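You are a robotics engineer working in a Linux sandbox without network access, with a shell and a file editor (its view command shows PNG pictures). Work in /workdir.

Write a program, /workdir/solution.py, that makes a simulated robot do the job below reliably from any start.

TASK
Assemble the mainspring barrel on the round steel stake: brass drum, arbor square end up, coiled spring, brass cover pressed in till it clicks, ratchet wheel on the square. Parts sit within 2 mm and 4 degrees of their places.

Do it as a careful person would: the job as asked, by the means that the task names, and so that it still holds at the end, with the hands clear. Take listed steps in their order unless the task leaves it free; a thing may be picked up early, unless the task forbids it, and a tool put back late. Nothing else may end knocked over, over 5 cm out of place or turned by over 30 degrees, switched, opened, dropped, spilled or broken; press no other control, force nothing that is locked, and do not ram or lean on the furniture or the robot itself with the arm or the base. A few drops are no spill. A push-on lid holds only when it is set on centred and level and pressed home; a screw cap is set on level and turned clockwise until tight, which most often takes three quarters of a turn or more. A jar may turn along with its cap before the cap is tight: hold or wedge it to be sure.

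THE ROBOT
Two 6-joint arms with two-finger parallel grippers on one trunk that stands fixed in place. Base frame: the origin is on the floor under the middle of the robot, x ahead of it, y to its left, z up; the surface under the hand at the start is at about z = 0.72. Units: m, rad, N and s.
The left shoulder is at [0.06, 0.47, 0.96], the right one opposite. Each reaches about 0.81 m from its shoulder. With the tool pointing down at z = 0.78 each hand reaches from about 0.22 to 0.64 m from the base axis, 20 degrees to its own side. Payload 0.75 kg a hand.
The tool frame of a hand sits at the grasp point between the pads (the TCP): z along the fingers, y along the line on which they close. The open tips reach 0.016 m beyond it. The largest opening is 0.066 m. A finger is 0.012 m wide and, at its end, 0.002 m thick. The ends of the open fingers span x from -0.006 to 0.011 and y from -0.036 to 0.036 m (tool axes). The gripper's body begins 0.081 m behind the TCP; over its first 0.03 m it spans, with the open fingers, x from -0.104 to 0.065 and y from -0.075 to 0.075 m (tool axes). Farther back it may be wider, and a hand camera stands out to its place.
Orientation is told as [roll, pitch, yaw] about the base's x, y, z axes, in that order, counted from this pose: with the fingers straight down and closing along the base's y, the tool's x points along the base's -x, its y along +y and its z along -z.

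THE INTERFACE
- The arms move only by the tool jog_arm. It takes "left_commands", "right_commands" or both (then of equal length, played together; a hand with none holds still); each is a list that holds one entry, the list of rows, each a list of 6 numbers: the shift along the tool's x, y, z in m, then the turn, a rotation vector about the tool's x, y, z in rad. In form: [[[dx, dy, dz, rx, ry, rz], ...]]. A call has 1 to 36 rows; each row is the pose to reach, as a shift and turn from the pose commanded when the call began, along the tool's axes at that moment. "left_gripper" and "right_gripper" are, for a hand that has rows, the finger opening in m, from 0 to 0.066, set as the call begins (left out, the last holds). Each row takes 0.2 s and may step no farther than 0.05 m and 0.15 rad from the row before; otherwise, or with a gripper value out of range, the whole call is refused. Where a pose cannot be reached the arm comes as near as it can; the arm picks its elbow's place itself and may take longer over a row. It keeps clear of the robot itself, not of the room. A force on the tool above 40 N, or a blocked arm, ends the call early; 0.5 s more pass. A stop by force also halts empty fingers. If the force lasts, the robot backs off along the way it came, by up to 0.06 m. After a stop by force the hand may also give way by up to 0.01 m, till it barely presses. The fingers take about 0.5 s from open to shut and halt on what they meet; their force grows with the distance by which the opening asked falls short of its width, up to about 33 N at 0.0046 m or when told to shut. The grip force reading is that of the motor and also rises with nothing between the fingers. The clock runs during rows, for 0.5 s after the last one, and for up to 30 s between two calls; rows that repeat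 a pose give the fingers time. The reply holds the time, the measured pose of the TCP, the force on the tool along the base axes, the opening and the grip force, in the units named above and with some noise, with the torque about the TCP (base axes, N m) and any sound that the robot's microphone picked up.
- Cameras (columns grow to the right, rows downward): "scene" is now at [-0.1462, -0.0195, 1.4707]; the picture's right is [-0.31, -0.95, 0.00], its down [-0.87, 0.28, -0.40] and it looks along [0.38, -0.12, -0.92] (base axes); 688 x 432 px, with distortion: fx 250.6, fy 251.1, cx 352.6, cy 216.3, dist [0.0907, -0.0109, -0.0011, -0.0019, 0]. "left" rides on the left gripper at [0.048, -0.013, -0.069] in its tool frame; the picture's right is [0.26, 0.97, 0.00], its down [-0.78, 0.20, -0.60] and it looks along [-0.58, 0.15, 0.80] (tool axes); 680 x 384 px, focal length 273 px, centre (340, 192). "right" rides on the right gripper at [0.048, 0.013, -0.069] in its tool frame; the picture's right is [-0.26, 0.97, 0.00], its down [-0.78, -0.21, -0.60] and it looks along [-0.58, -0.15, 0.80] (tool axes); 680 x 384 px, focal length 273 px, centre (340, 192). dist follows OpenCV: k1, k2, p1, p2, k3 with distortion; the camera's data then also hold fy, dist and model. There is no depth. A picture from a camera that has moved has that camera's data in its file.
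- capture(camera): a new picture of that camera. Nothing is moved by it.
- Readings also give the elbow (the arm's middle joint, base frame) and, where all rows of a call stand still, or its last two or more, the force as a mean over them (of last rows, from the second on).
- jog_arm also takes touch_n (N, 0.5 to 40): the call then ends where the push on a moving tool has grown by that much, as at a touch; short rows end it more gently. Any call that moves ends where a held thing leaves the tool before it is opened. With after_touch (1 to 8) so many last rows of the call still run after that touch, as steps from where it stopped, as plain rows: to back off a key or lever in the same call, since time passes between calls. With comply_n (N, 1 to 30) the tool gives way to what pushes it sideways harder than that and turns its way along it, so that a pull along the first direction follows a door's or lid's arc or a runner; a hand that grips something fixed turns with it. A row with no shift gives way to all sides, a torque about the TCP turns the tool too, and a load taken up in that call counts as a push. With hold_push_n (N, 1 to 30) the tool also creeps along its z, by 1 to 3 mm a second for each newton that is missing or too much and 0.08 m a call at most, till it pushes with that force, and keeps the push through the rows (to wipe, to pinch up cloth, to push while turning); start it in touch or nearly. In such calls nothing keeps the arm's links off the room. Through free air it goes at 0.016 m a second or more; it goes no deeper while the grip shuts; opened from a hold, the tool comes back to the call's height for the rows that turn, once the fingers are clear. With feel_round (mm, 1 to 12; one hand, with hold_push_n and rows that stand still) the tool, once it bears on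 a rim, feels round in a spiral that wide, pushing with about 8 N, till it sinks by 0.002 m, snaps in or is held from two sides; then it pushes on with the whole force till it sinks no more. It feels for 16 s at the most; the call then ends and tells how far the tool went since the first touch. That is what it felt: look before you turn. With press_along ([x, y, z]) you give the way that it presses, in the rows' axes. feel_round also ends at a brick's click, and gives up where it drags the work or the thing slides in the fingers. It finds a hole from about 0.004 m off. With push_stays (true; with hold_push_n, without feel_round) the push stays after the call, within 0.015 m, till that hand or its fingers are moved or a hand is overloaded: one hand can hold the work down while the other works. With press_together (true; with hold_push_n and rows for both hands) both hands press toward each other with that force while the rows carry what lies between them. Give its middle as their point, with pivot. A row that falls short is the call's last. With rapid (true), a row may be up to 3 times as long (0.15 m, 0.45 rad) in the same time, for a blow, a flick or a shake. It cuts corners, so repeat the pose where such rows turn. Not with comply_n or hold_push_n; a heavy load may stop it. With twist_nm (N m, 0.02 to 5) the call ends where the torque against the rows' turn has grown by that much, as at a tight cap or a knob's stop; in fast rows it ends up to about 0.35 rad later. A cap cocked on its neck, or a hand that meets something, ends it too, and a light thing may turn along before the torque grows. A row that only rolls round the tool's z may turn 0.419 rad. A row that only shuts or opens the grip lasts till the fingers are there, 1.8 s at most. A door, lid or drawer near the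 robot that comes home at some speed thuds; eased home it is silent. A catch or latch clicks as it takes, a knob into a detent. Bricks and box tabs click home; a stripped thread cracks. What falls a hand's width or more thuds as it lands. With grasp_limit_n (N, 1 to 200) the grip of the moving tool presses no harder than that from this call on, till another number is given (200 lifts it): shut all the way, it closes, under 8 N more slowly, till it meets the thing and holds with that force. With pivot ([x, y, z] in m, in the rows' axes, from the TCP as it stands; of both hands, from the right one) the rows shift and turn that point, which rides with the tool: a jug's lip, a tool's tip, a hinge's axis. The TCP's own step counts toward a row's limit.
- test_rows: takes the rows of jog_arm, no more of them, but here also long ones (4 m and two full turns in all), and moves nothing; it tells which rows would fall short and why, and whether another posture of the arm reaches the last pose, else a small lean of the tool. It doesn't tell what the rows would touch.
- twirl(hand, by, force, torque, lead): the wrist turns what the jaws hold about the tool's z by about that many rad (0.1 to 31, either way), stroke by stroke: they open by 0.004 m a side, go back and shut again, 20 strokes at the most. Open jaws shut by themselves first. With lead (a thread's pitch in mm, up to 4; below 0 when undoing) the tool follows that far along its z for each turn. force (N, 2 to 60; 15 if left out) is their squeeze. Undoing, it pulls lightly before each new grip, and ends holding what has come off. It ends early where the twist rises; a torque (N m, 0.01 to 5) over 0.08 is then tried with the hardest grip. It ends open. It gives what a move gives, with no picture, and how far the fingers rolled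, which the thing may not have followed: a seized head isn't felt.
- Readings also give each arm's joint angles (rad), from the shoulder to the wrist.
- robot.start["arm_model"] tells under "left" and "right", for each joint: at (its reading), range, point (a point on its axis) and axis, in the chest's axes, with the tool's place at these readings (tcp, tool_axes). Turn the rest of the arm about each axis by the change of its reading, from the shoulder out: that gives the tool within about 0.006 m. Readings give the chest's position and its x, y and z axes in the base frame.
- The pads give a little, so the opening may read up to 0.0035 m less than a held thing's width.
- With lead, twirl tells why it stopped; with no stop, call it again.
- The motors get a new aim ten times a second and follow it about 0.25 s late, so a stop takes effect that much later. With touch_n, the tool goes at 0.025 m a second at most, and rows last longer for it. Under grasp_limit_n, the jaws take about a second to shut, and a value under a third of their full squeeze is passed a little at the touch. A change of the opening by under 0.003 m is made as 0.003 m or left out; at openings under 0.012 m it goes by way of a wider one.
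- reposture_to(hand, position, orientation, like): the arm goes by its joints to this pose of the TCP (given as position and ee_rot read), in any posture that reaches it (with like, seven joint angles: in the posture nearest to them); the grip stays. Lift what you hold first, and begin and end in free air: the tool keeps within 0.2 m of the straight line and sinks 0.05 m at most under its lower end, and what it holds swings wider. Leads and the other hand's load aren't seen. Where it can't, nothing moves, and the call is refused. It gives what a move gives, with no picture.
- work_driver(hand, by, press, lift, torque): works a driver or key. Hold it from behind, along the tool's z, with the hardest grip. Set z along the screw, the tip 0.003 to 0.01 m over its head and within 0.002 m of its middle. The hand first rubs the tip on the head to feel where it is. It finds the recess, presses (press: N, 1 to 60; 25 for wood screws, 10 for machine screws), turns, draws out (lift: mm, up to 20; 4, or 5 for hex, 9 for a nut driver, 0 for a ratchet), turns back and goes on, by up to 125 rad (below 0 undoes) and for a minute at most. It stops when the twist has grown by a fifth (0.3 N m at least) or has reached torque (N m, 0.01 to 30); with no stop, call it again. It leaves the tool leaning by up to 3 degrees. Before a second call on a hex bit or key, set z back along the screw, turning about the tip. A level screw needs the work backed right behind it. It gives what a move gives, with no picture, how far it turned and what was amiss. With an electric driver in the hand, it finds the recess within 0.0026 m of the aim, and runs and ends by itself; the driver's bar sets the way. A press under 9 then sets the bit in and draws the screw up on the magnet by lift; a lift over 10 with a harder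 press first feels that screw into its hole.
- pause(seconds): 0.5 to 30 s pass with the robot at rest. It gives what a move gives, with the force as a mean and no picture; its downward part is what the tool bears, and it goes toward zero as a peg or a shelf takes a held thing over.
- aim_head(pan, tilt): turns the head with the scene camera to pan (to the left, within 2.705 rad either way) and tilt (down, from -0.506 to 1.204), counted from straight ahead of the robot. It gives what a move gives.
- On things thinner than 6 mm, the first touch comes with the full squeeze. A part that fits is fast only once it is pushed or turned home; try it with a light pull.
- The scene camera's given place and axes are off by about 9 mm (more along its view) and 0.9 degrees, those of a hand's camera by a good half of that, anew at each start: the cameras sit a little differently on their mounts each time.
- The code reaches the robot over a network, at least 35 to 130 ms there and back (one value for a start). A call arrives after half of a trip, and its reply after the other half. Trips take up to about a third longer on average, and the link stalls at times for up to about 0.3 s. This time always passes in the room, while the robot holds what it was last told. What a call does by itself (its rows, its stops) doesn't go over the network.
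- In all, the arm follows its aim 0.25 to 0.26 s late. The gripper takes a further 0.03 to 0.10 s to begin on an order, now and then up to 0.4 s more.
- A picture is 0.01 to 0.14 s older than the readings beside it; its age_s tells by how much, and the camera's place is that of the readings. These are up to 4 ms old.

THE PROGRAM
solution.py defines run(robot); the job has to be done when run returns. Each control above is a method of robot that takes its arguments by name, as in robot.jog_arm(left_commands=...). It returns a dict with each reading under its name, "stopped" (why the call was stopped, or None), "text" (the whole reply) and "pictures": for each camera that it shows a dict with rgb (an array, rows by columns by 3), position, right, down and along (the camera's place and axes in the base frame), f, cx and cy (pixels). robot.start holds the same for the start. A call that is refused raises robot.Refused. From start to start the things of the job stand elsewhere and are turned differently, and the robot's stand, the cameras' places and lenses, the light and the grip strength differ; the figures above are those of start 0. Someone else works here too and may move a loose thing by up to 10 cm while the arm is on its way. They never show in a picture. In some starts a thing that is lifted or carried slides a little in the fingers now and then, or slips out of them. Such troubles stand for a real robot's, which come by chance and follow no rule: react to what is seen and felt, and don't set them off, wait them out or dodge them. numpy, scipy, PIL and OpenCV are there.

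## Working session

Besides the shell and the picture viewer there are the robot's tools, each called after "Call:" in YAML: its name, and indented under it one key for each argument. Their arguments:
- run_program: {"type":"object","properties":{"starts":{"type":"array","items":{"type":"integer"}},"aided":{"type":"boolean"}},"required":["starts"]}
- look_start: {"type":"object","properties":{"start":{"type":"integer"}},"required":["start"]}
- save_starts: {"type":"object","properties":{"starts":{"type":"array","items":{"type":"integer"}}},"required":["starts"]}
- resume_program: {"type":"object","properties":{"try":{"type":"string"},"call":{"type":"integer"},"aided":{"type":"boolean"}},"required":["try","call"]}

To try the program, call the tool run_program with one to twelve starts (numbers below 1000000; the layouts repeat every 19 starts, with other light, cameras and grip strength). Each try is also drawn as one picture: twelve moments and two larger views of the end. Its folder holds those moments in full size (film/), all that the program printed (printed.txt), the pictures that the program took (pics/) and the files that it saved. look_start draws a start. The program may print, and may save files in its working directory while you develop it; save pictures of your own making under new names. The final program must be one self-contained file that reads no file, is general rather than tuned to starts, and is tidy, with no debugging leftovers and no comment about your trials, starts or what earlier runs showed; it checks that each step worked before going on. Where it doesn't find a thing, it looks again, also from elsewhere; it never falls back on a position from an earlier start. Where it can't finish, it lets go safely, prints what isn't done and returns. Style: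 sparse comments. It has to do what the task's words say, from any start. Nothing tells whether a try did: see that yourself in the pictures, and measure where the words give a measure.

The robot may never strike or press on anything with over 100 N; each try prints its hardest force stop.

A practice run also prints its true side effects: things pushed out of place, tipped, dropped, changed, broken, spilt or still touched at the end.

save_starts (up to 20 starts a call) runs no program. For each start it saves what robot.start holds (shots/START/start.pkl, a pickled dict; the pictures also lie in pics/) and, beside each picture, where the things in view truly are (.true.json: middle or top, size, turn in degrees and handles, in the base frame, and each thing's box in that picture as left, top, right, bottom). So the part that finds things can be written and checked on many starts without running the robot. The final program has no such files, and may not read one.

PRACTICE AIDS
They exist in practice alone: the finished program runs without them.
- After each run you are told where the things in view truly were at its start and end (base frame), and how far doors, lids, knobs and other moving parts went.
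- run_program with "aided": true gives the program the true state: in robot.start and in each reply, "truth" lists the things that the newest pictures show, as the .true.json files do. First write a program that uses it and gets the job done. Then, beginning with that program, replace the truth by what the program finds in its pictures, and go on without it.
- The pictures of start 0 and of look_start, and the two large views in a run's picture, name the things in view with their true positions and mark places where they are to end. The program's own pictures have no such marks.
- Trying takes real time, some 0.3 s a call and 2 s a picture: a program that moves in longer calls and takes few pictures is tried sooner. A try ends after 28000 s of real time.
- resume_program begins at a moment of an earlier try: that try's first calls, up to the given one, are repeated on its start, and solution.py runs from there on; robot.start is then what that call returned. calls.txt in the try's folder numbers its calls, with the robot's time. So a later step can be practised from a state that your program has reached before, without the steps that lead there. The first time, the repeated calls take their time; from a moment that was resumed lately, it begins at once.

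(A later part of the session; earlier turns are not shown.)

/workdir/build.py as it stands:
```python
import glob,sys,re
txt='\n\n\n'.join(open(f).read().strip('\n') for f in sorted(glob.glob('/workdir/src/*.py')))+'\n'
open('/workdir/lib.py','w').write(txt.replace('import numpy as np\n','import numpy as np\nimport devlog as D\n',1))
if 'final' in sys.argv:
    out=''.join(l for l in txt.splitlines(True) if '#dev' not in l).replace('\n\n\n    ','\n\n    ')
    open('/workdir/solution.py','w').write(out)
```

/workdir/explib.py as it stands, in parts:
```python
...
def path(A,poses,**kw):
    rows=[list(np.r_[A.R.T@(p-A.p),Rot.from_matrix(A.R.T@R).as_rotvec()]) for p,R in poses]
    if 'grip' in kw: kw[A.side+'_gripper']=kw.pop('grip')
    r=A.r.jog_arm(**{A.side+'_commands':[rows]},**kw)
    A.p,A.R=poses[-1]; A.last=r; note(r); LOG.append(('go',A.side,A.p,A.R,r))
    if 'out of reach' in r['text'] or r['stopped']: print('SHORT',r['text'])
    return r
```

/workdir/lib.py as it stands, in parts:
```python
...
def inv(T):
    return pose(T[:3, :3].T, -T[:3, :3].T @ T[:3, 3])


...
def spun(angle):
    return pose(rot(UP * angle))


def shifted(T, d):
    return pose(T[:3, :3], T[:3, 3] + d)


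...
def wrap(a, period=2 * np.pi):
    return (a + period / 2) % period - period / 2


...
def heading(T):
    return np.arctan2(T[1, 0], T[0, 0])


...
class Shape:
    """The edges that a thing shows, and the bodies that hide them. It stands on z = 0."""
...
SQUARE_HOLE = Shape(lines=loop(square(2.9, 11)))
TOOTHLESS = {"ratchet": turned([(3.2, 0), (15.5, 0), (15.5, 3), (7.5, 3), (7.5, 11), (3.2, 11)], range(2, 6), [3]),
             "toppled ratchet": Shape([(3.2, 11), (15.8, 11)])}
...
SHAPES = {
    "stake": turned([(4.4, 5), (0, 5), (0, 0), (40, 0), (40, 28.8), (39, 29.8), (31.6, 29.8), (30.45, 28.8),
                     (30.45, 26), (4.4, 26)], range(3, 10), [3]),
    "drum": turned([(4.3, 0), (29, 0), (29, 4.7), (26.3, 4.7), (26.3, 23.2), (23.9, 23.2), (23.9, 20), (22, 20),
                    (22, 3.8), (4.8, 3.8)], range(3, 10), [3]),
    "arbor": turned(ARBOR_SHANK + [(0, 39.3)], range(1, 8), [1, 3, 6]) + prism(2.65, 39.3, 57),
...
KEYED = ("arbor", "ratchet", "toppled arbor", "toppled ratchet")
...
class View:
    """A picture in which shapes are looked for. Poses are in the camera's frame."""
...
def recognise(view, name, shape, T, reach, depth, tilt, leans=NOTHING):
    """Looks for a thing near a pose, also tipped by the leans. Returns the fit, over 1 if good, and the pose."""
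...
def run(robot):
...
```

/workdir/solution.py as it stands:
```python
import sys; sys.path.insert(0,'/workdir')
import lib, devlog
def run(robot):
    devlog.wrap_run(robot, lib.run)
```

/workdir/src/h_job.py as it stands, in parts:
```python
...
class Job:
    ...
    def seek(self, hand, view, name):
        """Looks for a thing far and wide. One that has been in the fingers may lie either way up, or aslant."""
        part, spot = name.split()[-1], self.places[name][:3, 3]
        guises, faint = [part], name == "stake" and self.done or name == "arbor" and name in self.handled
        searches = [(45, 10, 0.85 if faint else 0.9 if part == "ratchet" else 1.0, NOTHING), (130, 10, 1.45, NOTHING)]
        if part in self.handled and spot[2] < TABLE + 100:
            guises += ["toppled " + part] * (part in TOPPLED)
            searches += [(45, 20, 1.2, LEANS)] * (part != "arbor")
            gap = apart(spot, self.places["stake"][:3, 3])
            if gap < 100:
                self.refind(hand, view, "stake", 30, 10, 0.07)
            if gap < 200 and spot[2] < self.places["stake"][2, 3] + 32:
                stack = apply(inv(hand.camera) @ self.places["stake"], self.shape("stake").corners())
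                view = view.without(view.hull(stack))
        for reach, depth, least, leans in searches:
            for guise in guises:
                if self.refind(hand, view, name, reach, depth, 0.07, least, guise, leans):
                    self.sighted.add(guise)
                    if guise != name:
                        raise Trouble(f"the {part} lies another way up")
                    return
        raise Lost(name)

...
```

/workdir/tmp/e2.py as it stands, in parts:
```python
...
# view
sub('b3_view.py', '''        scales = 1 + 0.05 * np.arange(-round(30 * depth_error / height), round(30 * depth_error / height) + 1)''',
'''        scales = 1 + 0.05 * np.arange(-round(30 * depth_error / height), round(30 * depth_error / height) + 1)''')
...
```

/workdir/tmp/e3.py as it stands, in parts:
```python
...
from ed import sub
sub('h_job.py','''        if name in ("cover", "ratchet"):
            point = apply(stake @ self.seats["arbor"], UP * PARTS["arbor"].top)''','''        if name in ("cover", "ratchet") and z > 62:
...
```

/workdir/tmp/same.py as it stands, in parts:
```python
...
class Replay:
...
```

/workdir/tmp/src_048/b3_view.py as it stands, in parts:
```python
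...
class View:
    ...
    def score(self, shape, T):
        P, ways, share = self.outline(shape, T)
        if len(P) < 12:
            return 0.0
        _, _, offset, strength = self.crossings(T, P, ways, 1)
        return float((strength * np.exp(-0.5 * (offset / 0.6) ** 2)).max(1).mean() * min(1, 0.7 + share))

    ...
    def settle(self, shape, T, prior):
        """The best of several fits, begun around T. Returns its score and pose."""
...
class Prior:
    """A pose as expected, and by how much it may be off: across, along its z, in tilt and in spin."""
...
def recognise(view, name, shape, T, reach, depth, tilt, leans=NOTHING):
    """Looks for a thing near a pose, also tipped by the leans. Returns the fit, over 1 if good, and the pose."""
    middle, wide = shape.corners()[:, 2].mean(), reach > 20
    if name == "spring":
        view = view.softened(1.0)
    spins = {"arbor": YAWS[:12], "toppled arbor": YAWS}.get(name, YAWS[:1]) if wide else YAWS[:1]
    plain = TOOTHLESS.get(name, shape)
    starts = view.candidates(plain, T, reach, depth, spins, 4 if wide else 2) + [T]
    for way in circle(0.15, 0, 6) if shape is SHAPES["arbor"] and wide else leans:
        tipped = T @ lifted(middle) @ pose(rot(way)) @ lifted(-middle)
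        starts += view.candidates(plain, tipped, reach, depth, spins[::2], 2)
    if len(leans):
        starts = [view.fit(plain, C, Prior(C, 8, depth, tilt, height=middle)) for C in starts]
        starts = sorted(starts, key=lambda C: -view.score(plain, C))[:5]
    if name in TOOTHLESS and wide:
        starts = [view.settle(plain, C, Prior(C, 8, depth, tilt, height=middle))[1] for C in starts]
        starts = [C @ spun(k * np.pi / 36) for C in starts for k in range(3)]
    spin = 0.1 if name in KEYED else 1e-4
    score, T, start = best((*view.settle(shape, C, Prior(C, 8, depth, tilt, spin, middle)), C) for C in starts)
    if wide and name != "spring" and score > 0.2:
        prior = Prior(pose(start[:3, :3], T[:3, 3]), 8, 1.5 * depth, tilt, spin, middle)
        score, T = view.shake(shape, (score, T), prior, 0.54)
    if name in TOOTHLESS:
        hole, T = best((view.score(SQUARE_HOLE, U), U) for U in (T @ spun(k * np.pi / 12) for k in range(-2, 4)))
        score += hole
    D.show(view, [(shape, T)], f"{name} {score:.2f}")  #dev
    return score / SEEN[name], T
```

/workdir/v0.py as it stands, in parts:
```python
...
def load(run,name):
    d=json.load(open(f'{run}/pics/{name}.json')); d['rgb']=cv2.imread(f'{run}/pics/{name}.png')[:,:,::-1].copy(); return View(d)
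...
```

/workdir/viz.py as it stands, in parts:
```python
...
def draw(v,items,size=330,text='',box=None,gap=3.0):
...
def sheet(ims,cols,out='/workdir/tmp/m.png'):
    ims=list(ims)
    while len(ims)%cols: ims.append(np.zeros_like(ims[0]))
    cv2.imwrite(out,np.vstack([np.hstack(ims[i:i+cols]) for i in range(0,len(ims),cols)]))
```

View /workdir/tmp/s.png

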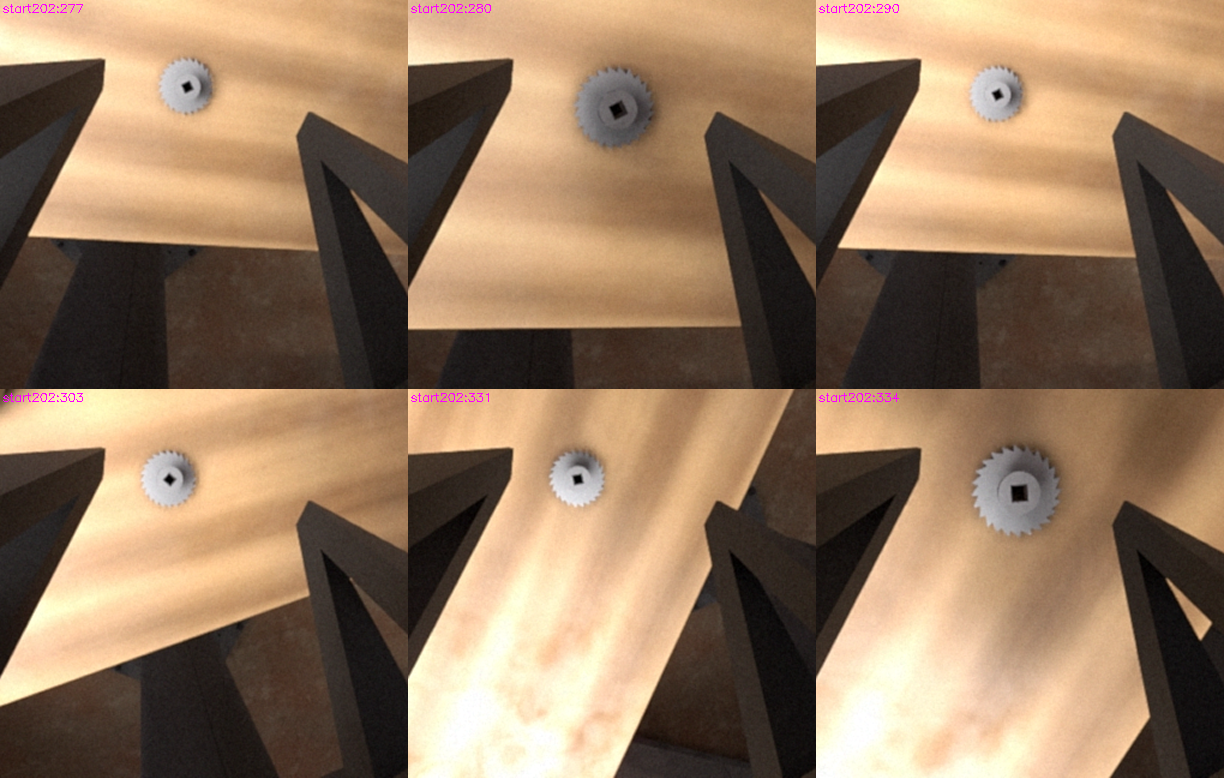

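```bash
cd /workdir; cat replay.py; cat devlog.py | head -80; cat tmp/same.py; cat src/e_hand.py
```

```text
import pickle,numpy as np,re
from lib import *
import devlog as D
from viz import draw,sheet
class Fake:
    def __init__(s,run):
        s.R=pickle.load(open(f'/workdir/runs/{run}/rec.pkl','rb')); s.start=s.R['start']; s.log=s.R['log']; s.hands={}
    def hand(s,side):
        if side not in s.hands:
            h=Hand(s,side); shots=[(View(s.start['pictures'][side]),h.width)]
            for n,kw,r,t in s.log:
                if n=='capture' and kw['camera']==side and len(shots)<3:
                    h.read(r) if side+'_position' in r else None
                    shots.append((View(r['pictures'][side]),w))
                if side+'_gripper_width' in r: w=1000*r[side+'_gripper_width']
            h.calibrate(shots); s.hands[side]=h
        return s.hands[side]
    def at(s,i):
        "state at the capture logged as call i"
        n,kw,r,t=s.log[i-1]; side=kw['camera']; h=s.hand(side)
        h.read([x[2] for x in s.log[:i] if side+'_position' in x[2]][-1]); s.capture=lambda camera:r
        s.truth={t['name']:t for x in [s.start]+[y[2] for y in s.log[:i]] for t in x.get('truth',[])}
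        return h,h.look()
import numpy as np, time
np.set_printoptions(precision=2,suppress=True,linewidth=200)
F=None; IMS=[]; ROBOT=None; MOVES=[]
def fmt(x):
    if isinstance(x,(float,np.floating)): return f'{x:.2f}'
    if isinstance(x,np.ndarray): return '['+' '.join(f'{v:.1f}' for v in x.ravel())+']'
    return str(x)
def log(*a):
    if F: F.write(f'{len(ROBOT.log):3d} '+' '.join(map(fmt,a))+'\n'); F.flush()
def show(view,items,text):
    if F:
        from viz import draw
        try: IMS.append(draw(view,items,220,f'{len(ROBOT.log)} {text}'))
        except Exception as e: pass
def extra(r): return [l for l in r['text'].split('\n') if l and not l.startswith(('time_s','left_','right_','chest','head','left joints','right joints'))]
def truth(n):
    from dev import NAMES
    t=ROBOT.truth.get(NAMES[n.split()[-1]]) if ROBOT else None
    return t and (np.array(t['centre'])*1000,t['tilt'],t['yaw'])
from dev import NAMES
def wrap_run(robot,go):
    global F,ROBOT
    from dev import Rec
    from viz import sheet
    import traceback
    ROBOT=Rec(robot); F=open('log.txt','w'); t=time.time()
    try: go(ROBOT)
    except Exception as e:
        log('EXC',traceback.format_exc()); print('EXC',repr(e))
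    finally:
        ROBOT.save(MOVES)
        if IMS: sheet(IMS,8,'fits.png')
        log('real',time.time()-t)

import pickle
def checkpoint(job,name):
    if not F: return
    rs=[job,*job.hands]; r=job.robot; reps=[h.reply for h in job.hands]
    for o in rs: o.robot=None
    for h in job.hands: h.reply=None
    pickle.dump(job,open(f'ck_{name}_{len(ROBOT.log)}.pkl','wb'))
    for o in rs: o.robot=r
    for h,x in zip(job.hands,reps): h.reply=x
def restore(robot,run,name):
    import glob
    job=pickle.load(open(glob.glob(f'/workdir/runs/{run}/ck_{name}_*.pkl')[0],'rb'))
    for o in [job,*job.hands]: o.robot=robot
    r=robot.pause(seconds=0.5)
    for h in job.hands: h.read(r)
    return job
import sys,pickle,numpy as np,io,contextlib
sys.path.insert(0,'/workdir')
import lib, devlog as D
class Differ(BaseException): pass
class Refused(Exception): pass
class Replay:
    Refused=Refused
    def __init__(s,run):
        R=pickle.load(open(f'/workdir/runs/{run}/rec.pkl','rb')); s.start=R['start']; s.rec=R['log']; s.log=[]; s.truth={}; s.worst=0
    def __getattr__(s,n):
        def g(**kw):
            m,k,r,t=s.rec[len(s.log)]
            if m!=n or k.keys()!=kw.keys(): raise Differ(len(s.log),m,n)
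            for a in k:
                if not isinstance(k[a],str):
                    if np.shape(k[a])!=np.shape(kw[a]): raise Differ(len(s.log),'shape')
                    s.worst=max(s.worst,np.abs(np.array(k[a])-np.array(kw[a])).max())
            s.log.append(1); return r
        return g
def one(run):
    r=Replay(run); D.ROBOT=r
    out=io.StringIO()
    try:
        with contextlib.redirect_stdout(out): lib.run(r)
    except Differ as e: return run,'DIFFER',e.args,r.worst
    return run,len(r.log),len(r.rec),r.worst,out.getvalue().splitlines()[-1]
if __name__=='__main__':
    from multiprocessing import Pool
    import cv2; cv2.setNumThreads(1)
    with Pool(4) as p:
        for x in p.imap(one,sys.argv[1:]): print(x,flush=True)
class Hand(Arm):
    """An arm with its camera, and the part that it holds."""

    def __init__(self, robot, side):
        super().__init__(robot, side)
        picture = robot.start["pictures"][side]
        self.nominal = self.tips = inv(camera_pose(picture)) @ self.tool @ TIPS
        self.outward = 1 if side == "left" else -1
        self.cargo = self.held = None

    @property
    def camera(self):
        return self.frame @ inv(self.tips)

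    def picture(self):
        return View(self.robot.capture(camera=self.side)["pictures"][self.side])

    def park(self):
        aside = pose(rot([0, 0.3, 0]), (400, 520 * self.outward, 1000))
        if np.linalg.norm((aside - self.frame)[:3, 3]) > 40:
            self.travel(aside)

    def get_ready(self):
        shots = [(View(self.robot.start["pictures"][self.side]), 1000 * self.robot.start[self.side + "_gripper_width"])]
        self.resync()
        self.park()
        for opening in (40, 66):
            self.set_grip(opening)
            shots.append((self.picture(), self.width))
        self.calibrate(shots)

    def calibrate(self, shots):
        """Finds where the finger tips are in the camera's frame, from pictures and their openings."""
        prior = Prior(self.nominal, 8, 8, 0.006, 0.006)
        shots = [(view, finger_tips(width)) for view, width in shots]
        tries = [view.fit(shape, T, prior, (4, 3, 2, 1.4, 1, 0.7, 0.5, 0.4))
                 for view, shape in shots for T in view.candidates(shape, self.nominal, 22, 14, count=2)]
        scored = [(np.mean([view.score(shape, T) for view, shape in shots]), T) for T in tries]
        self.tips = best([(0.0, self.nominal)] + scored)[1]
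        D.log("calibrated", self.side, best(scored)[0], (inv(self.nominal) @ self.tips)[:3, 3])  #dev

    def look(self):
        """A picture without the fingers."""
        view = self.picture()
        fingers = [np.vstack([finger_corners(self.width, side, back) for back in (0, 62)]) for side in (-1, 1)]
        rest = view.without(view.hull(apply(self.tips, fingers[0])) | view.hull(apply(self.tips, fingers[1])))
        if self.cargo == "arbor" and self.width > 5.7:
            square_end = np.vstack([circle(4.5, 45), circle(5.5, 58)])
            rest.free |= view.free & view.hull(apply(self.tips @ self.held, square_end))
        return rest

    def level(self, T):
        """Corrects the readings by a thing that stands upright at this pose in the camera's frame."""
        self.sag = self.sag @ pose(swing((inv(self.tips) @ T)[:3, 2], self.frame[2, :3]))
        self.sags = [(q, sag) for q, sag in self.sags if np.linalg.norm(q - self.q) > 0.3] + [(self.q, self.sag)]

    def holds(self):
        return self.cargo is not None and self.width > 3

    def grip(self, name, place):
        self.relax()
        self.set_grip(0, 6)
        held = inv(self.frame) @ place
        self.cargo, self.held = name, shifted(held, [0, -apply(held, UP * PARTS[name].grasp)[1], 0])
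        D.log("gripped", self.width, inv(held)[:3, 3], self.reply[self.side + "_finger_force"])  #dev
        if abs(self.width - PARTS[name].width) > 3.5:
            self.let_go()
            raise Lost(name)

    def let_go(self, gap=14):
        """Opens the fingers. Where they wedge in a recess, they come out of it first."""
        opening = min(66, max(self.width, PARTS[self.cargo].width) + gap)
        self.set_grip(opening)
        for _ in range(4):
            D.log("opened", self.width - opening)  #dev
            if self.width < opening - 1.0:
                self.set_grip(self.width - 3.2)
                self.inch_up(self.lowest() + 1.5)
                self.set_grip(opening)
        self.cargo = self.held = None

    def set_down(self):
        """Lowers the part onto whatever is under it, and lets go."""
        self.sink(shifted(self.frame, UP * (TABLE - 35 - self.frame[2, 3])))
        self.relax()
        self.let_go()

    def lowest(self):
        return apply(self.frame, square(1, 0) * [4.9, self.width / 2 + 1.85, 0])[:, 2].min()

    def inch_up(self, z):
        """Aims ever higher till the fingers' lowest corner is at this height."""
        for lead in np.arange(1, 12, 1.5):
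            if self.lowest() < z:
                self.glide(shifted(self.frame, UP * (z - self.lowest() + lead)), 1.5)
                D.log("inch", self.lowest() - z)  #dev

    def rise(self, z):
        """Straight up, slowly at first, till the tips or what they hold are at this height."""
        for most, step in ((18, 3), (np.inf, 10)):
            short = z - (self.frame @ self.held if self.cargo else self.frame)[2, 3]
            if short > 3:
                self.glide(shifted(self.frame, UP * min(short, most)), step)

    def look_past_cargo(self):
        """Finds how the part sits in the fingers now, and returns the rest of the picture."""
        if self.cargo == "arbor":
            # The opening tells to which of its steps the fingers have slid.
            slid = (49 if self.width < 5.7 else 30 if self.width < 10 else 0) - inv(self.held)[2, 3]
            if slid > 5:
                self.held = self.held @ lifted(-slid) @ spun(-heading(self.held) * (self.width < 5.7))
        view = self.look()
        if self.cargo is None:
            return view
        shape, tilt = SHAPES[self.cargo], 0.015 if self.cargo == "spring" else 0.04
        fit, T = recognise(view, self.cargo, shape, self.tips @ self.held, 4, 4, tilt)
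        D.log("held", self.cargo, fit, inv(inv(self.tips) @ T)[:3, 3], "tilt", np.degrees(np.arcsin((inv(self.tips) @ T)[:2, 2])), "spin", np.degrees(heading(inv(self.tips) @ T)), "w", self.width)  #dev
        if fit < 0.8 or not self.holds():
            raise Trouble(f"the {self.cargo} does not sit well in the fingers")
        self.held = inv(self.tips) @ T
        if PARTS[self.cargo].top - inv(self.held)[2, 3] < {"spring": 1.5, "arbor": 17}.get(self.cargo, 3):
            raise Misfit(f"the {self.cargo} has slid to the very tips of the fingers")
        return view.without(view.silhouette(shape, T) | view.hull(apply(T, SAW)) * (self.cargo == "ratchet"))
```

```bash
cd /workdir; cat > tmp/dump_rec.py <<'EOF'
import sys,pickle,numpy as np,io,contextlib
sys.path.insert(0,'/workdir'); sys.path.insert(0,'/workdir/tmp')
import lib, devlog as D
from same import Replay,Differ
def one(run):
    r=Replay(run); D.ROBOT=r; cases=[]
    orig=lib.recognise
    def hook(view,name,shape,T,reach,depth,tilt,leans=lib.NOTHING):
        out=orig(view,name,shape,T,reach,depth,tilt,leans)
        if name=='ratchet': cases.append(dict(run=run,call=len(r.log),rgb=view.rgb.astype(np.uint8),K=view.K,f=view.f,free=view.free,T=T,reach=reach,depth=depth,tilt=tilt,leans=leans,out=out))
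        return out
    lib.recognise=hook
    try:
        with contextlib.redirect_stdout(io.StringIO()): lib.run(r)
    except Differ as e: print(run,'DIFFER',e.args)
    lib.recognise=orig
    return cases
if __name__=='__main__':
    from multiprocessing import Pool
    import cv2; cv2.setNumThreads(1)
    with Pool(4) as p: cs=sum(p.map(one,sys.argv[1:],1),[])
    pickle.dump(cs,open('/workdir/tmp/ratchet_cases.pkl','wb')); print(len(cs))
EOF
nproc; python3 build.py; time python3 tmp/dump_rec.py $(ls runs | grep ^057); grep -h "refind ratchet" runs/0{39,44,45,46,57}*/log.txt | awk '{print int($4*10)/10}' | sort -n | uniq -c
```

```text
2
100
      1 0.2
      2 0.4
      3 0.5
      1 0.6
      1 0.7
      4 0.8
     12 0.9
      5 1.1
      4 1.3
     10 1.4
      5 1.5
      6 1.6
     11 1.7
      8 1.8
     11 1.9
     24 2
     13 2.1
     20 2.2
     23 2.3
     21 2.4
     21 2.5
     35 2.6
     30 2.7
     26 2.8
      5 2.9
real	5m21.303s
user	10m7.753s
sys	0m1.161s
```

```bash
cd /workdir; cat > tmp/rat_test.py <<'EOF'
import sys,pickle,numpy as np,time
sys.path.insert(0,'/workdir')
import lib
from lib import *
cs=pickle.load(open('/workdir/tmp/ratchet_cases.pkl','rb'))
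def mk(c):
    v=View(dict(rgb=c['rgb'],f=c['f'],cx=c['K'][0,2]+.5,cy=c['K'][1,2]+.5)); v.free=c['free']; return v
def one(i):
    c=cs[i]; t=time.time()
    fit,T=recognise(mk(c),'ratchet',SHAPES['ratchet'],c['T'],c['reach'],c['depth'],c['tilt'],c['leans'])
    d=(inv(c['out'][1])@T)
    return f"{i:3d} {c['run']} {c['call']} reach {c['reach']:3d} old {c['out'][0]:.2f} new {fit:.2f} d {np.round(d[:3,3],1)} spin {np.degrees(wrap(heading(d),np.pi/2)):.1f} t {time.time()-t:.1f}"
if __name__=='__main__':
    from multiprocessing import Pool
    import cv2; cv2.setNumThreads(1)
    idx=[i for i,c in enumerate(cs) if eval(sys.argv[1])]
    with Pool(2) as p:
        for s in p.imap(one,idx): print(s)
EOF
python3 tmp/rat_test.py "c['out'][0]<1.8"
```

```text
  0 057_start200 390 reach  45 old 1.43 new 1.43 d [0. 0. 0.] spin -0.0 t 2.5
  4 057_start200 428 reach  45 old 1.72 new 1.72 d [0. 0. 0.] spin 0.0 t 2.6
  8 057_start200 447 reach   4 old 1.41 new 1.41 d [0. 0. 0.] spin 0.0 t 0.2
 10 057_start202 277 reach  45 old 0.96 new 0.96 d [0. 0. 0.] spin 0.0 t 1.4
 11 057_start202 280 reach  12 old 0.98 new 0.98 d [0. 0. 0.] spin 0.0 t 0.2
 12 057_start202 290 reach  45 old 0.93 new 0.93 d [0. 0. 0.] spin 0.0 t 1.4
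 13 057_start202 293 reach  12 old 0.94 new 0.94 d [0. 0. 0.] spin 0.0 t 0.2
 14 057_start202 303 reach  45 old 0.84 new 0.84 d [0. 0. 0.] spin 0.0 t 1.4
 15 057_start202 303 reach 130 old 0.84 new 0.84 d [0. 0. 0.] spin 0.0 t 1.5
 16 057_start202 311 reach  45 old 0.87 new 0.87 d [0. 0. 0.] spin 0.0 t 1.4
 17 057_start202 311 reach 130 old 0.87 new 0.87 d [0. 0. 0.] spin 0.0 t 1.4
 18 057_start202 318 reach  45 old 0.61 new 0.61 d [0. 0. 0.] spin -0.0 t 1.5
 19 057_start202 318 reach 130 old 0.71 new 0.71 d [0. 0. 0.] spin -0.0 t 1.5
 20 057_start202 324 reach  45 old 0.42 new 0.42 d [0. 0. 0.] spin -0.0 t 1.4
 21 057_start202 324 reach 130 old 0.42 new 0.42 d [0. 0. 0.] spin -0.0 t 1.4
 22 057_start202 331 reach  45 old 1.15 new 1.15 d [0. 0. 0.] spin -0.0 t 2.4
 26 057_start202 350 reach   4 old 1.55 new 1.55 d [0. 0. 0.] spin -0.0 t 0.2
 27 057_start202 352 reach   4 old 1.73 new 1.73 d [0. 0. 0.] spin -0.0 t 0.2
 28 057_start203 261 reach  45 old 1.10 new 1.10 d [0. 0. 0.] spin 0.0 t 2.7
 36 057_start203 316 reach   4 old 1.43 new 1.43 d [0. 0. 0.] spin 0.0 t 0.2
 37 057_start203 318 reach   4 old 1.70 new 1.70 d [0. 0. 0.] spin 0.0 t 0.2
 38 057_start204 237 reach  45 old 1.65 new 1.65 d [0. 0. 0.] spin 0.0 t 2.4
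 43 057_start204 258 reach   4 old 1.42 new 1.42 d [0. 0. 0.] spin 0.0 t 0.2
 44 057_start205 195 reach  45 old 1.15 new 1.15 d [0. 0. 0.] spin 0.0 t 2.4
 47 057_start205 211 reach   4 old 1.65 new 1.65 d [0. 0. 0.] spin 0.0 t 0.2
 48 057_start205 214 reach   4 old 1.76 new 1.76 d [0. 0. 0.] spin 0.0 t 0.2
 50 057_start206 184 reach  45 old 1.62 new 1.62 d [0. 0. 0.] spin -0.0 t 2.6
 53 057_start206 198 reach   4 old 1.68 new 1.68 d [0. 0. 0.] spin -0.0 t 0.2
 54 057_start206 201 reach   4 old 1.64 new 1.64 d [0. 0. 0.] spin -0.0 t 0.2
 55 057_start206 203 reach   4 old 1.80 new 1.80 d [0. 0. 0.] spin -0.0 t 0.3
 59 057_start207 227 reach   4 old 1.64 new 1.64 d [0. 0. 0.] spin -0.0 t 0.2
 60 057_start207 247 reach  45 old 1.14 new 1.14 d [0. 0. 0.] spin -0.0 t 1.5
 63 057_start207 263 reach   4 old 1.61 new 1.61 d [0. 0. 0.] spin -0.0 t 0.2
 64 057_start207 266 reach   4 old 1.10 new 1.10 d [0. 0. 0.] spin -0.0 t 0.2
 65 057_start207 268 reach   4 old 1.22 new 1.22 d [0. 0. 0.] spin -0.0 t 0.2
 69 057_start208 280 reach   4 old 1.55 new 1.55 d [0. 0. 0.] spin 0.0 t 0.2
 70 057_start208 283 reach   4 old 1.42 new 1.42 d [0. 0. 0.] spin 0.0 t 0.2
 72 057_start209 228 reach  45 old 1.77 new 1.77 d [0. 0. 0.] spin -0.0 t 2.5
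 77 057_start209 248 reach   4 old 1.77 new 1.77 d [0. 0. 0.] spin -0.0 t 0.2
 88 057_start211 295 reach   4 old 1.66 new 1.66 d [0. 0. 0.] spin -0.0 t 0.2
 90 057_start215 268 reach  45 old 1.46 new 1.46 d [0. 0. 0.] spin -0.0 t 2.4
 93 057_start215 284 reach   4 old 1.66 new 1.66 d [0. 0. 0.] spin 0.0 t 0.3
```

```bash
cd /workdir; cp -r src tmp/src_057; python3 - <<'EOF'
import sys; sys.path.insert(0,'tmp'); from ed import sub
sub('b3_view.py','''    if len(leans):
        starts = [view.fit(plain, C, Prior(C, 8, depth, tilt, height=middle)) for C in starts]
        starts = sorted(starts, key=lambda C: -view.score(plain, C))[:5]
    if name in TOOTHLESS and wide:
        starts = [view.settle(plain, C, Prior(C, 8, depth, tilt, height=middle))[1] for C in starts]
        starts = [C @ spun(k * np.pi / 36) for C in starts for k in range(3)]
    spin = 0.1 if name in KEYED else 1e-4
''','''    spin = 0.1 if name in KEYED else 1e-4
    if len(leans):
        starts = [view.fit(plain, C, Prior(C, 8, depth, tilt, height=middle)) for C in starts]
        starts = sorted(starts, key=lambda C: -view.score(plain, C))[:5]
    if name in TOOTHLESS and reach > 10:
        # The plain rim may come to lie anywhere between the tips and the roots of the teeth.
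        starts = [view.settle(plain, C, Prior(C, 8, depth, tilt, height=middle))[1] for C in starts] + [T]
        starts = [shifted(C, s * C[:3, 3]) @ spun(k * np.pi / 36)
                  for C in starts for s in (-0.04, 0, 0.04, 0.08) for k in range(3)]
        starts = [view.fit(shape, C, Prior(C, 8, depth, tilt, spin, middle), (1.2, 0.8, 0.6)) for C in starts]
        starts = sorted(starts, key=lambda C: -view.score(shape, C))[:5]
''')
EOF
python3 build.py; python3 tmp/rat_test.py "c['reach']>10"
```

```text
  0 057_start200 390 reach  45 old 1.43 new 2.02 d [ 0.2 -0.4 -6.9] spin -3.3 t 2.3
  1 057_start200 393 reach  12 old 2.36 new 2.43 d [-0.   0.  -0.2] spin -0.2 t 1.0
  4 057_start200 428 reach  45 old 1.72 new 1.82 d [ 0.   0.  -0.2] spin -0.1 t 2.2
  5 057_start200 431 reach  12 old 2.56 new 2.54 d [ 0. -0.  0.] spin -0.0 t 1.0
 10 057_start202 277 reach  45 old 0.96 new 0.93 d [0.  0.  0.1] spin 0.0 t 1.2
 11 057_start202 280 reach  12 old 0.98 new 1.86 d [-0.5 -0.3 -5.6] spin -4.1 t 0.9
 12 057_start202 290 reach  45 old 0.93 new 0.92 d [0.  0.  0.4] spin 0.2 t 1.1
 13 057_start202 293 reach  12 old 0.94 new 1.94 d [-0.6 -0.4 -6.4] spin -4.5 t 0.9
 14 057_start202 303 reach  45 old 0.84 new 0.84 d [ 0.  -0.   0.5] spin 0.3 t 1.1
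 15 057_start202 303 reach 130 old 0.84 new 0.84 d [ 0.  -0.   0.5] spin 0.3 t 1.2
 16 057_start202 311 reach  45 old 0.87 new 0.84 d [0.  0.1 0.8] spin 0.4 t 1.5
 17 057_start202 311 reach 130 old 0.87 new 0.84 d [0.  0.1 0.8] spin 0.4 t 1.2
 18 057_start202 318 reach  45 old 0.61 new 0.62 d [  7.8   5.9 -24. ] spin 3.3 t 1.2
 19 057_start202 318 reach 130 old 0.71 new 0.62 d [  3.1   3.3 -14. ] spin -0.4 t 1.2
 20 057_start202 324 reach  45 old 0.42 new 0.43 d [-0.2  0.   0.6] spin -31.5 t 1.1
 21 057_start202 324 reach 130 old 0.42 new 0.43 d [-0.2  0.   0.6] spin -31.5 t 1.2
 22 057_start202 331 reach  45 old 1.15 new 1.13 d [ 0.  0. -0.] spin -0.0 t 1.1
 23 057_start202 334 reach  12 old 2.23 new 2.23 d [ 0. -0.  0.] spin -0.0 t 0.9
 28 057_start203 261 reach  45 old 1.10 new 1.65 d [ 0.2 -0.3 -9.6] spin -4.5 t 2.2
 29 057_start203 264 reach  12 old 2.18 new 2.44 d [-0.1 -0.1  0.2] spin 0.0 t 0.9
 32 057_start203 296 reach  45 old 2.02 new 1.99 d [ 0.  -0.2  2.7] spin 1.1 t 2.4
 33 057_start203 299 reach  12 old 2.70 new 2.69 d [0.  0.  0.1] spin 0.0 t 0.9
 38 057_start204 237 reach  45 old 1.65 new 1.78 d [-0.2  0.2  3.9] spin 1.6 t 2.4
 39 057_start204 240 reach  12 old 2.24 new 2.23 d [ 0. -0.  0.] spin 0.0 t 1.2
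 44 057_start205 195 reach  45 old 1.15 new 1.52 d [  0.8   0.2 -13.8] spin -5.9 t 2.6
 45 057_start205 198 reach  12 old 2.13 new 2.31 d [ 0.   0.  -0.2] spin -0.1 t 0.9
 50 057_start206 184 reach  45 old 1.62 new 1.63 d [ 0.  -0.  -0.1] spin -0.0 t 2.2
 51 057_start206 187 reach  12 old 2.30 new 2.32 d [-0. -0.  0.] spin 0.0 t 0.9
 56 057_start207 211 reach  45 old 1.80 new 1.81 d [ 0.  -0.  -0.1] spin -0.1 t 2.2
 57 057_start207 214 reach  12 old 2.27 new 2.27 d [ 0.  -0.   0.1] spin 0.0 t 0.9
 60 057_start207 247 reach  45 old 1.14 new 1.12 d [ 0.6 -0.1 -4.8] spin -1.4 t 1.1
 61 057_start207 250 reach  12 old 1.85 new 1.84 d [ 0.   0.  -0.1] spin 0.0 t 0.9
 66 057_start208 265 reach  45 old 1.90 new 1.94 d [ 0.   0.  -0.6] spin -0.2 t 2.2
 67 057_start208 268 reach  12 old 2.67 new 2.67 d [ 0. -0.  0.] spin -0.0 t 1.0
 72 057_start209 228 reach  45 old 1.77 new 1.79 d [ 0.  -0.  -0.5] spin -0.1 t 2.1
 73 057_start209 231 reach  12 old 2.54 new 2.54 d [0. 0. 0.] spin 0.0 t 0.9
 78 057_start210 338 reach  45 old 2.54 new 2.53 d [ 0.  -0.   0.2] spin 0.0 t 2.4
 79 057_start210 343 reach  12 old 2.83 new 2.83 d [ 0. -0. -0.] spin -0.0 t 0.9
 84 057_start211 275 reach  45 old 2.07 new 2.20 d [ 0.4  0.3 -3.2] spin -2.2 t 2.1
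 85 057_start211 278 reach  12 old 2.73 new 2.72 d [ 0. -0.  0.] spin 0.0 t 0.9
 90 057_start215 268 reach  45 old 1.46 new 1.46 d [ 0.2  0.  -1.1] spin -0.2 t 2.1
 91 057_start215 271 reach  12 old 2.13 new 2.14 d [0. 0. 0.] spin 0.0 t 0.9
 94 057_start215 306 reach  45 old 2.00 new 1.96 d [-0.   0.   0.5] spin 0.2 t 2.2
 95 057_start215 309 reach  12 old 2.63 new 2.63 d [-0.  -0.   0.1] spin 0.0 t 0.9
```

```bash
cd /workdir; cat > tmp/rat_dbg.py <<'EOF'
import sys; sys.path.insert(0,'/workdir'); sys.path.insert(0,'/workdir/tmp')
sys.argv=['x']
from rat_test import *
from viz import draw,sheet
ims=[]
for i in (10,14,22):
    c=cs[i]; v=mk(c); sh=SHAPES['ratchet']
    fit,T=recognise(v,'ratchet',sh,c['T'],c['reach'],c['depth'],c['tilt'])
    print(i,fit,v.score(sh,T),v.score(SQUARE_HOLE,T),T[:3,3])
    ims.append(draw(v,[(sh,T)],300,'fit')); ims.append(draw(v,[(Shape([(22,0)]),T)],300,'raw'))
    for s in np.arange(-0.02,0.13,0.02):
        r=[]
        for k in range(6):
            C=shifted(T,s*T[:3,3])@spun(k*np.pi/72)
            U=v.fit(sh,C,Prior(C,8,1,0.01,0.02,5),(0.8,0.6,0.5))
            r.append(v.score(sh,U))
        print('  ',round(s,2),np.round(r,2))
sheet(ims,4,'/workdir/tmp/s.png')
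EOF
python3 tmp/rat_dbg.py
```

```text
10 0.9346823863223058 0.18859610303583604 0.3095417971098221 [-10.61 -42.4  193.52]
   -0.02 [0.18 0.18 0.18 0.15 0.17 0.17]
   0.0 [0.19 0.19 0.19 0.11 0.18 0.18]
   0.02 [0.17 0.18 0.18 0.14 0.15 0.16]
   0.04 [0.16 0.16 0.12 0.14 0.15 0.15]
   0.06 [0.16 0.16 0.12 0.14 0.15 0.15]
   0.08 [0.15 0.15 0.12 0.13 0.13 0.13]
   0.1 [0.14 0.11 0.12 0.12 0.12 0.12]
   0.12 [0.14 0.1  0.11 0.11 0.12 0.12]
14 0.840886816162742 0.18587378775109964 0.2608687755138317 [-20.51 -39.41 189.78]
   -0.02 [0.16 0.15 0.15 0.14 0.16 0.16]
   0.0 [0.19 0.18 0.18 0.1  0.17 0.18]
   0.02 [0.18 0.18 0.18 0.12 0.16 0.17]
   0.04 [0.16 0.16 0.11 0.13 0.14 0.14]
   0.06 [0.15 0.14 0.12 0.14 0.14 0.14]
   0.08 [0.14 0.11 0.13 0.14 0.14 0.14]
   0.1 [0.14 0.11 0.11 0.12 0.12 0.12]
   0.12 [0.13 0.1  0.11 0.11 0.11 0.11]
22 1.1251708787471695 0.21080480733426446 0.39027403625798485 [-21.34 -42.4  202.48]
   -0.02 [0.21 0.21 0.21 0.22 0.19 0.2 ]
   0.0 [0.21 0.21 0.21 0.21 0.21 0.21]
   0.02 [0.22 0.23 0.22 0.12 0.21 0.21]
   0.04 [0.2  0.2  0.2  0.19 0.19 0.19]
   0.06 [0.17 0.17 0.18 0.17 0.17 0.17]
   0.08 [0.14 0.15 0.1  0.13 0.14 0.14]
   0.1 [0.11 0.12 0.09 0.1  0.11 0.11]
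   0.12 [0.1  0.06 0.08 0.1  0.09 0.1 ]
```

View /workdir/tmp/s.png

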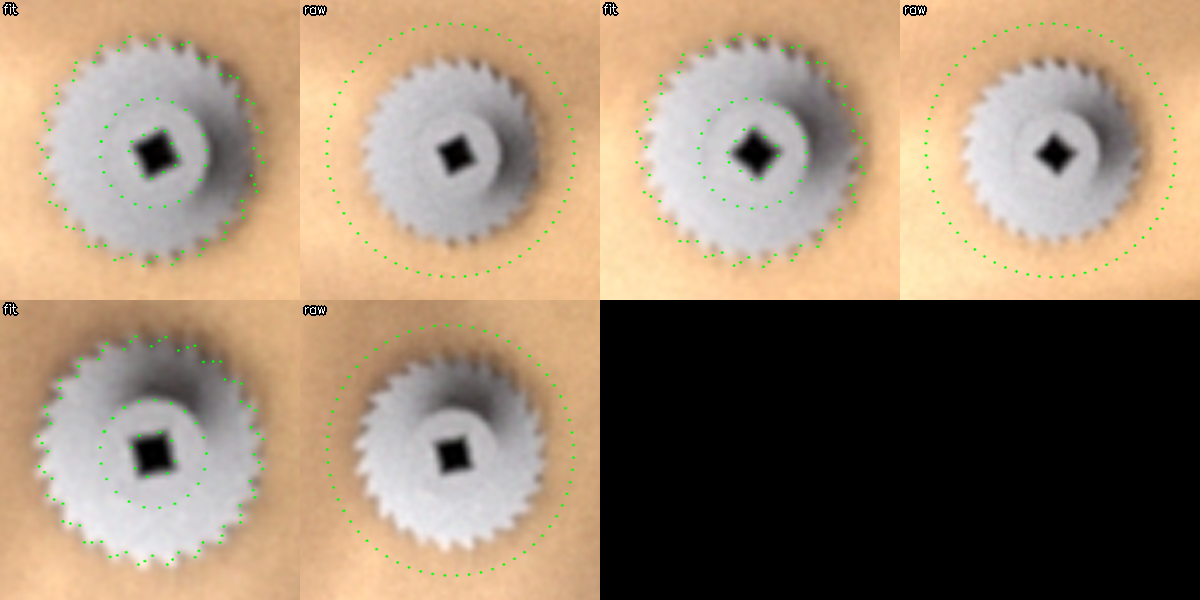

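```bash
cd /workdir; python3 - <<'EOF'
import sys; sys.path.insert(0,'tmp'); from ed import sub
sub('h_job.py','0.85 if faint else 0.9 if part == "ratchet" else 1.0','0.85 if faint else 0.78 if part == "ratchet" else 1.0')
EOF
python3 build.py; cat tmp/entst.py | head -30; cat tmp/prst.py | head -30; grep -h TROUBLE runs/057*/log.txt | cut -c5- | sort | uniq -c; grep -c eased runs/057*/log.txt; grep -h "held arbor" runs/057*/log.txt | awk '{print int($4*10)/10}' | sort -n | uniq -c
```

```text
import sys; sys.path.insert(0,"/workdir")
import glob,re,numpy as np,collections
from lib import PARTS
S=collections.defaultdict(list)
for f in sorted(glob.glob('runs/0[234]*/log.txt')):
    if int(f.split('/')[1][:3]) not in (27,34,39,44,45,46,49): continue
    part=None; seq=None
    for l in open(f):
        w=l.split()
        if '=====' in l: part=w[2]
        if len(w)>2 and w[1] in('down','stirred','end'):
            v=np.array(list(map(float,re.search(r'\[(.*?)\]',l).group(1).split())))
            if w[1]=='down': seq=[]; S[part].append((f.split('/')[1],w[0],seq))
            seq.append((w[1],v))
for p in S:
    n=collections.Counter(sum(k=='stirred' for k,v in s[2]) for s in S[p])
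    ne=collections.Counter(sum(k=='end' for k,v in s[2]) for s in S[p])
    print(p,len(S[p]),'stirs',dict(n),'ends',dict(ne))
    for run,c,seq in S[p]:
        if any(k=='stirred' for k,v in seq) and (p=='arbor' or sum(k=='stirred' for k,v in seq)>1):
            print('   ',run,c,' '.join('%s%.1f/%.1f'%(k[0],np.hypot(*v[:2]),v[2]-PARTS[p].entry) for k,v in seq))
    print('   single stir misses',sorted(round(np.hypot(*seq[0][1][:2]),1) for r,c,seq in S[p] if sum(k=='stirred' for k,v in seq)==1))
import glob,re,numpy as np,collections
rows=[]
for f in sorted(glob.glob('runs/0[234]*/log.txt')):
    if int(f.split('/')[1][:3]) not in (27,34,39,44,45,46,49): continue
    P=[]
    for l in open(f):
        w=l.split()
        if len(w)>2 and w[1]=='press':
            g=re.findall(r'\[(.*?)\]',l); P.append((np.array(g[0].split(),float),np.array(g[2].split(','),float)))
    if P: rows.append((max(np.linalg.norm(p[1]) for p in P),f.split('/')[1],len(P),max(p[1][2] for p in P),P[-1][1],P[-1][0]))
rows.sort(key=lambda r:-r[0])
for r in rows[:8]: print('%.1f'%r[0],*r[1:])
print(np.percentile([r[0] for r in rows],[5,25,50,75,95]),collections.Counter(r[2] for r in rows))
      2 TROUBLE Lost('the cover was not found within reach')
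      1 TROUBLE Lost('the drum was not found within reach')
      6 TROUBLE Lost('the ratchet was not found within reach')
      1 TROUBLE Lost('the spring was not found within reach')
      1 TROUBLE Misfit('the cover has slid to the very tips of the fingers')
      1 TROUBLE Trouble('the cover did not lie free')
      1 TROUBLE Trouble('the left arm stopped short: stopped in row 10 (left hand): the held thing left the tool; the commanded pose is now the measured one')
      1 TROUBLE Trouble('the left arm stopped short: stopped in row 36 (left hand): the held thing left the tool; the commanded pose is now the measured one')
      2 TROUBLE Trouble('the left arm stopped short: stopped in row 6 (left hand): the held thing left the tool; the commanded pose is now the measured one')
      1 TROUBLE Trouble('the left arm stopped short: stopped in row 7 (left hand): the held thing left the tool; the commanded pose is now the measured one')
      1 TROUBLE Trouble('the right arm stopped short: stopped in row 6 (right hand): the held thing left the tool; the commanded pose is now the measured one')
runs/057_start200/log.txt:0
runs/057_start202/log.txt:0
runs/057_start203/log.txt:0
runs/057_start204/log.txt:0
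runs/057_start205/log.txt:0
runs/057_start206/log.txt:0
runs/057_start207/log.txt:0
runs/057_start208/log.txt:0
runs/057_start209/log.txt:0
runs/057_start210/log.txt:0
runs/057_start211/log.txt:1
runs/057_start215/log.txt:0
      2 1.1
      4 1.2
     13 1.3
     10 1.4
     10 1.5
      5 1.6
      3 1.7
      3 1.8
```

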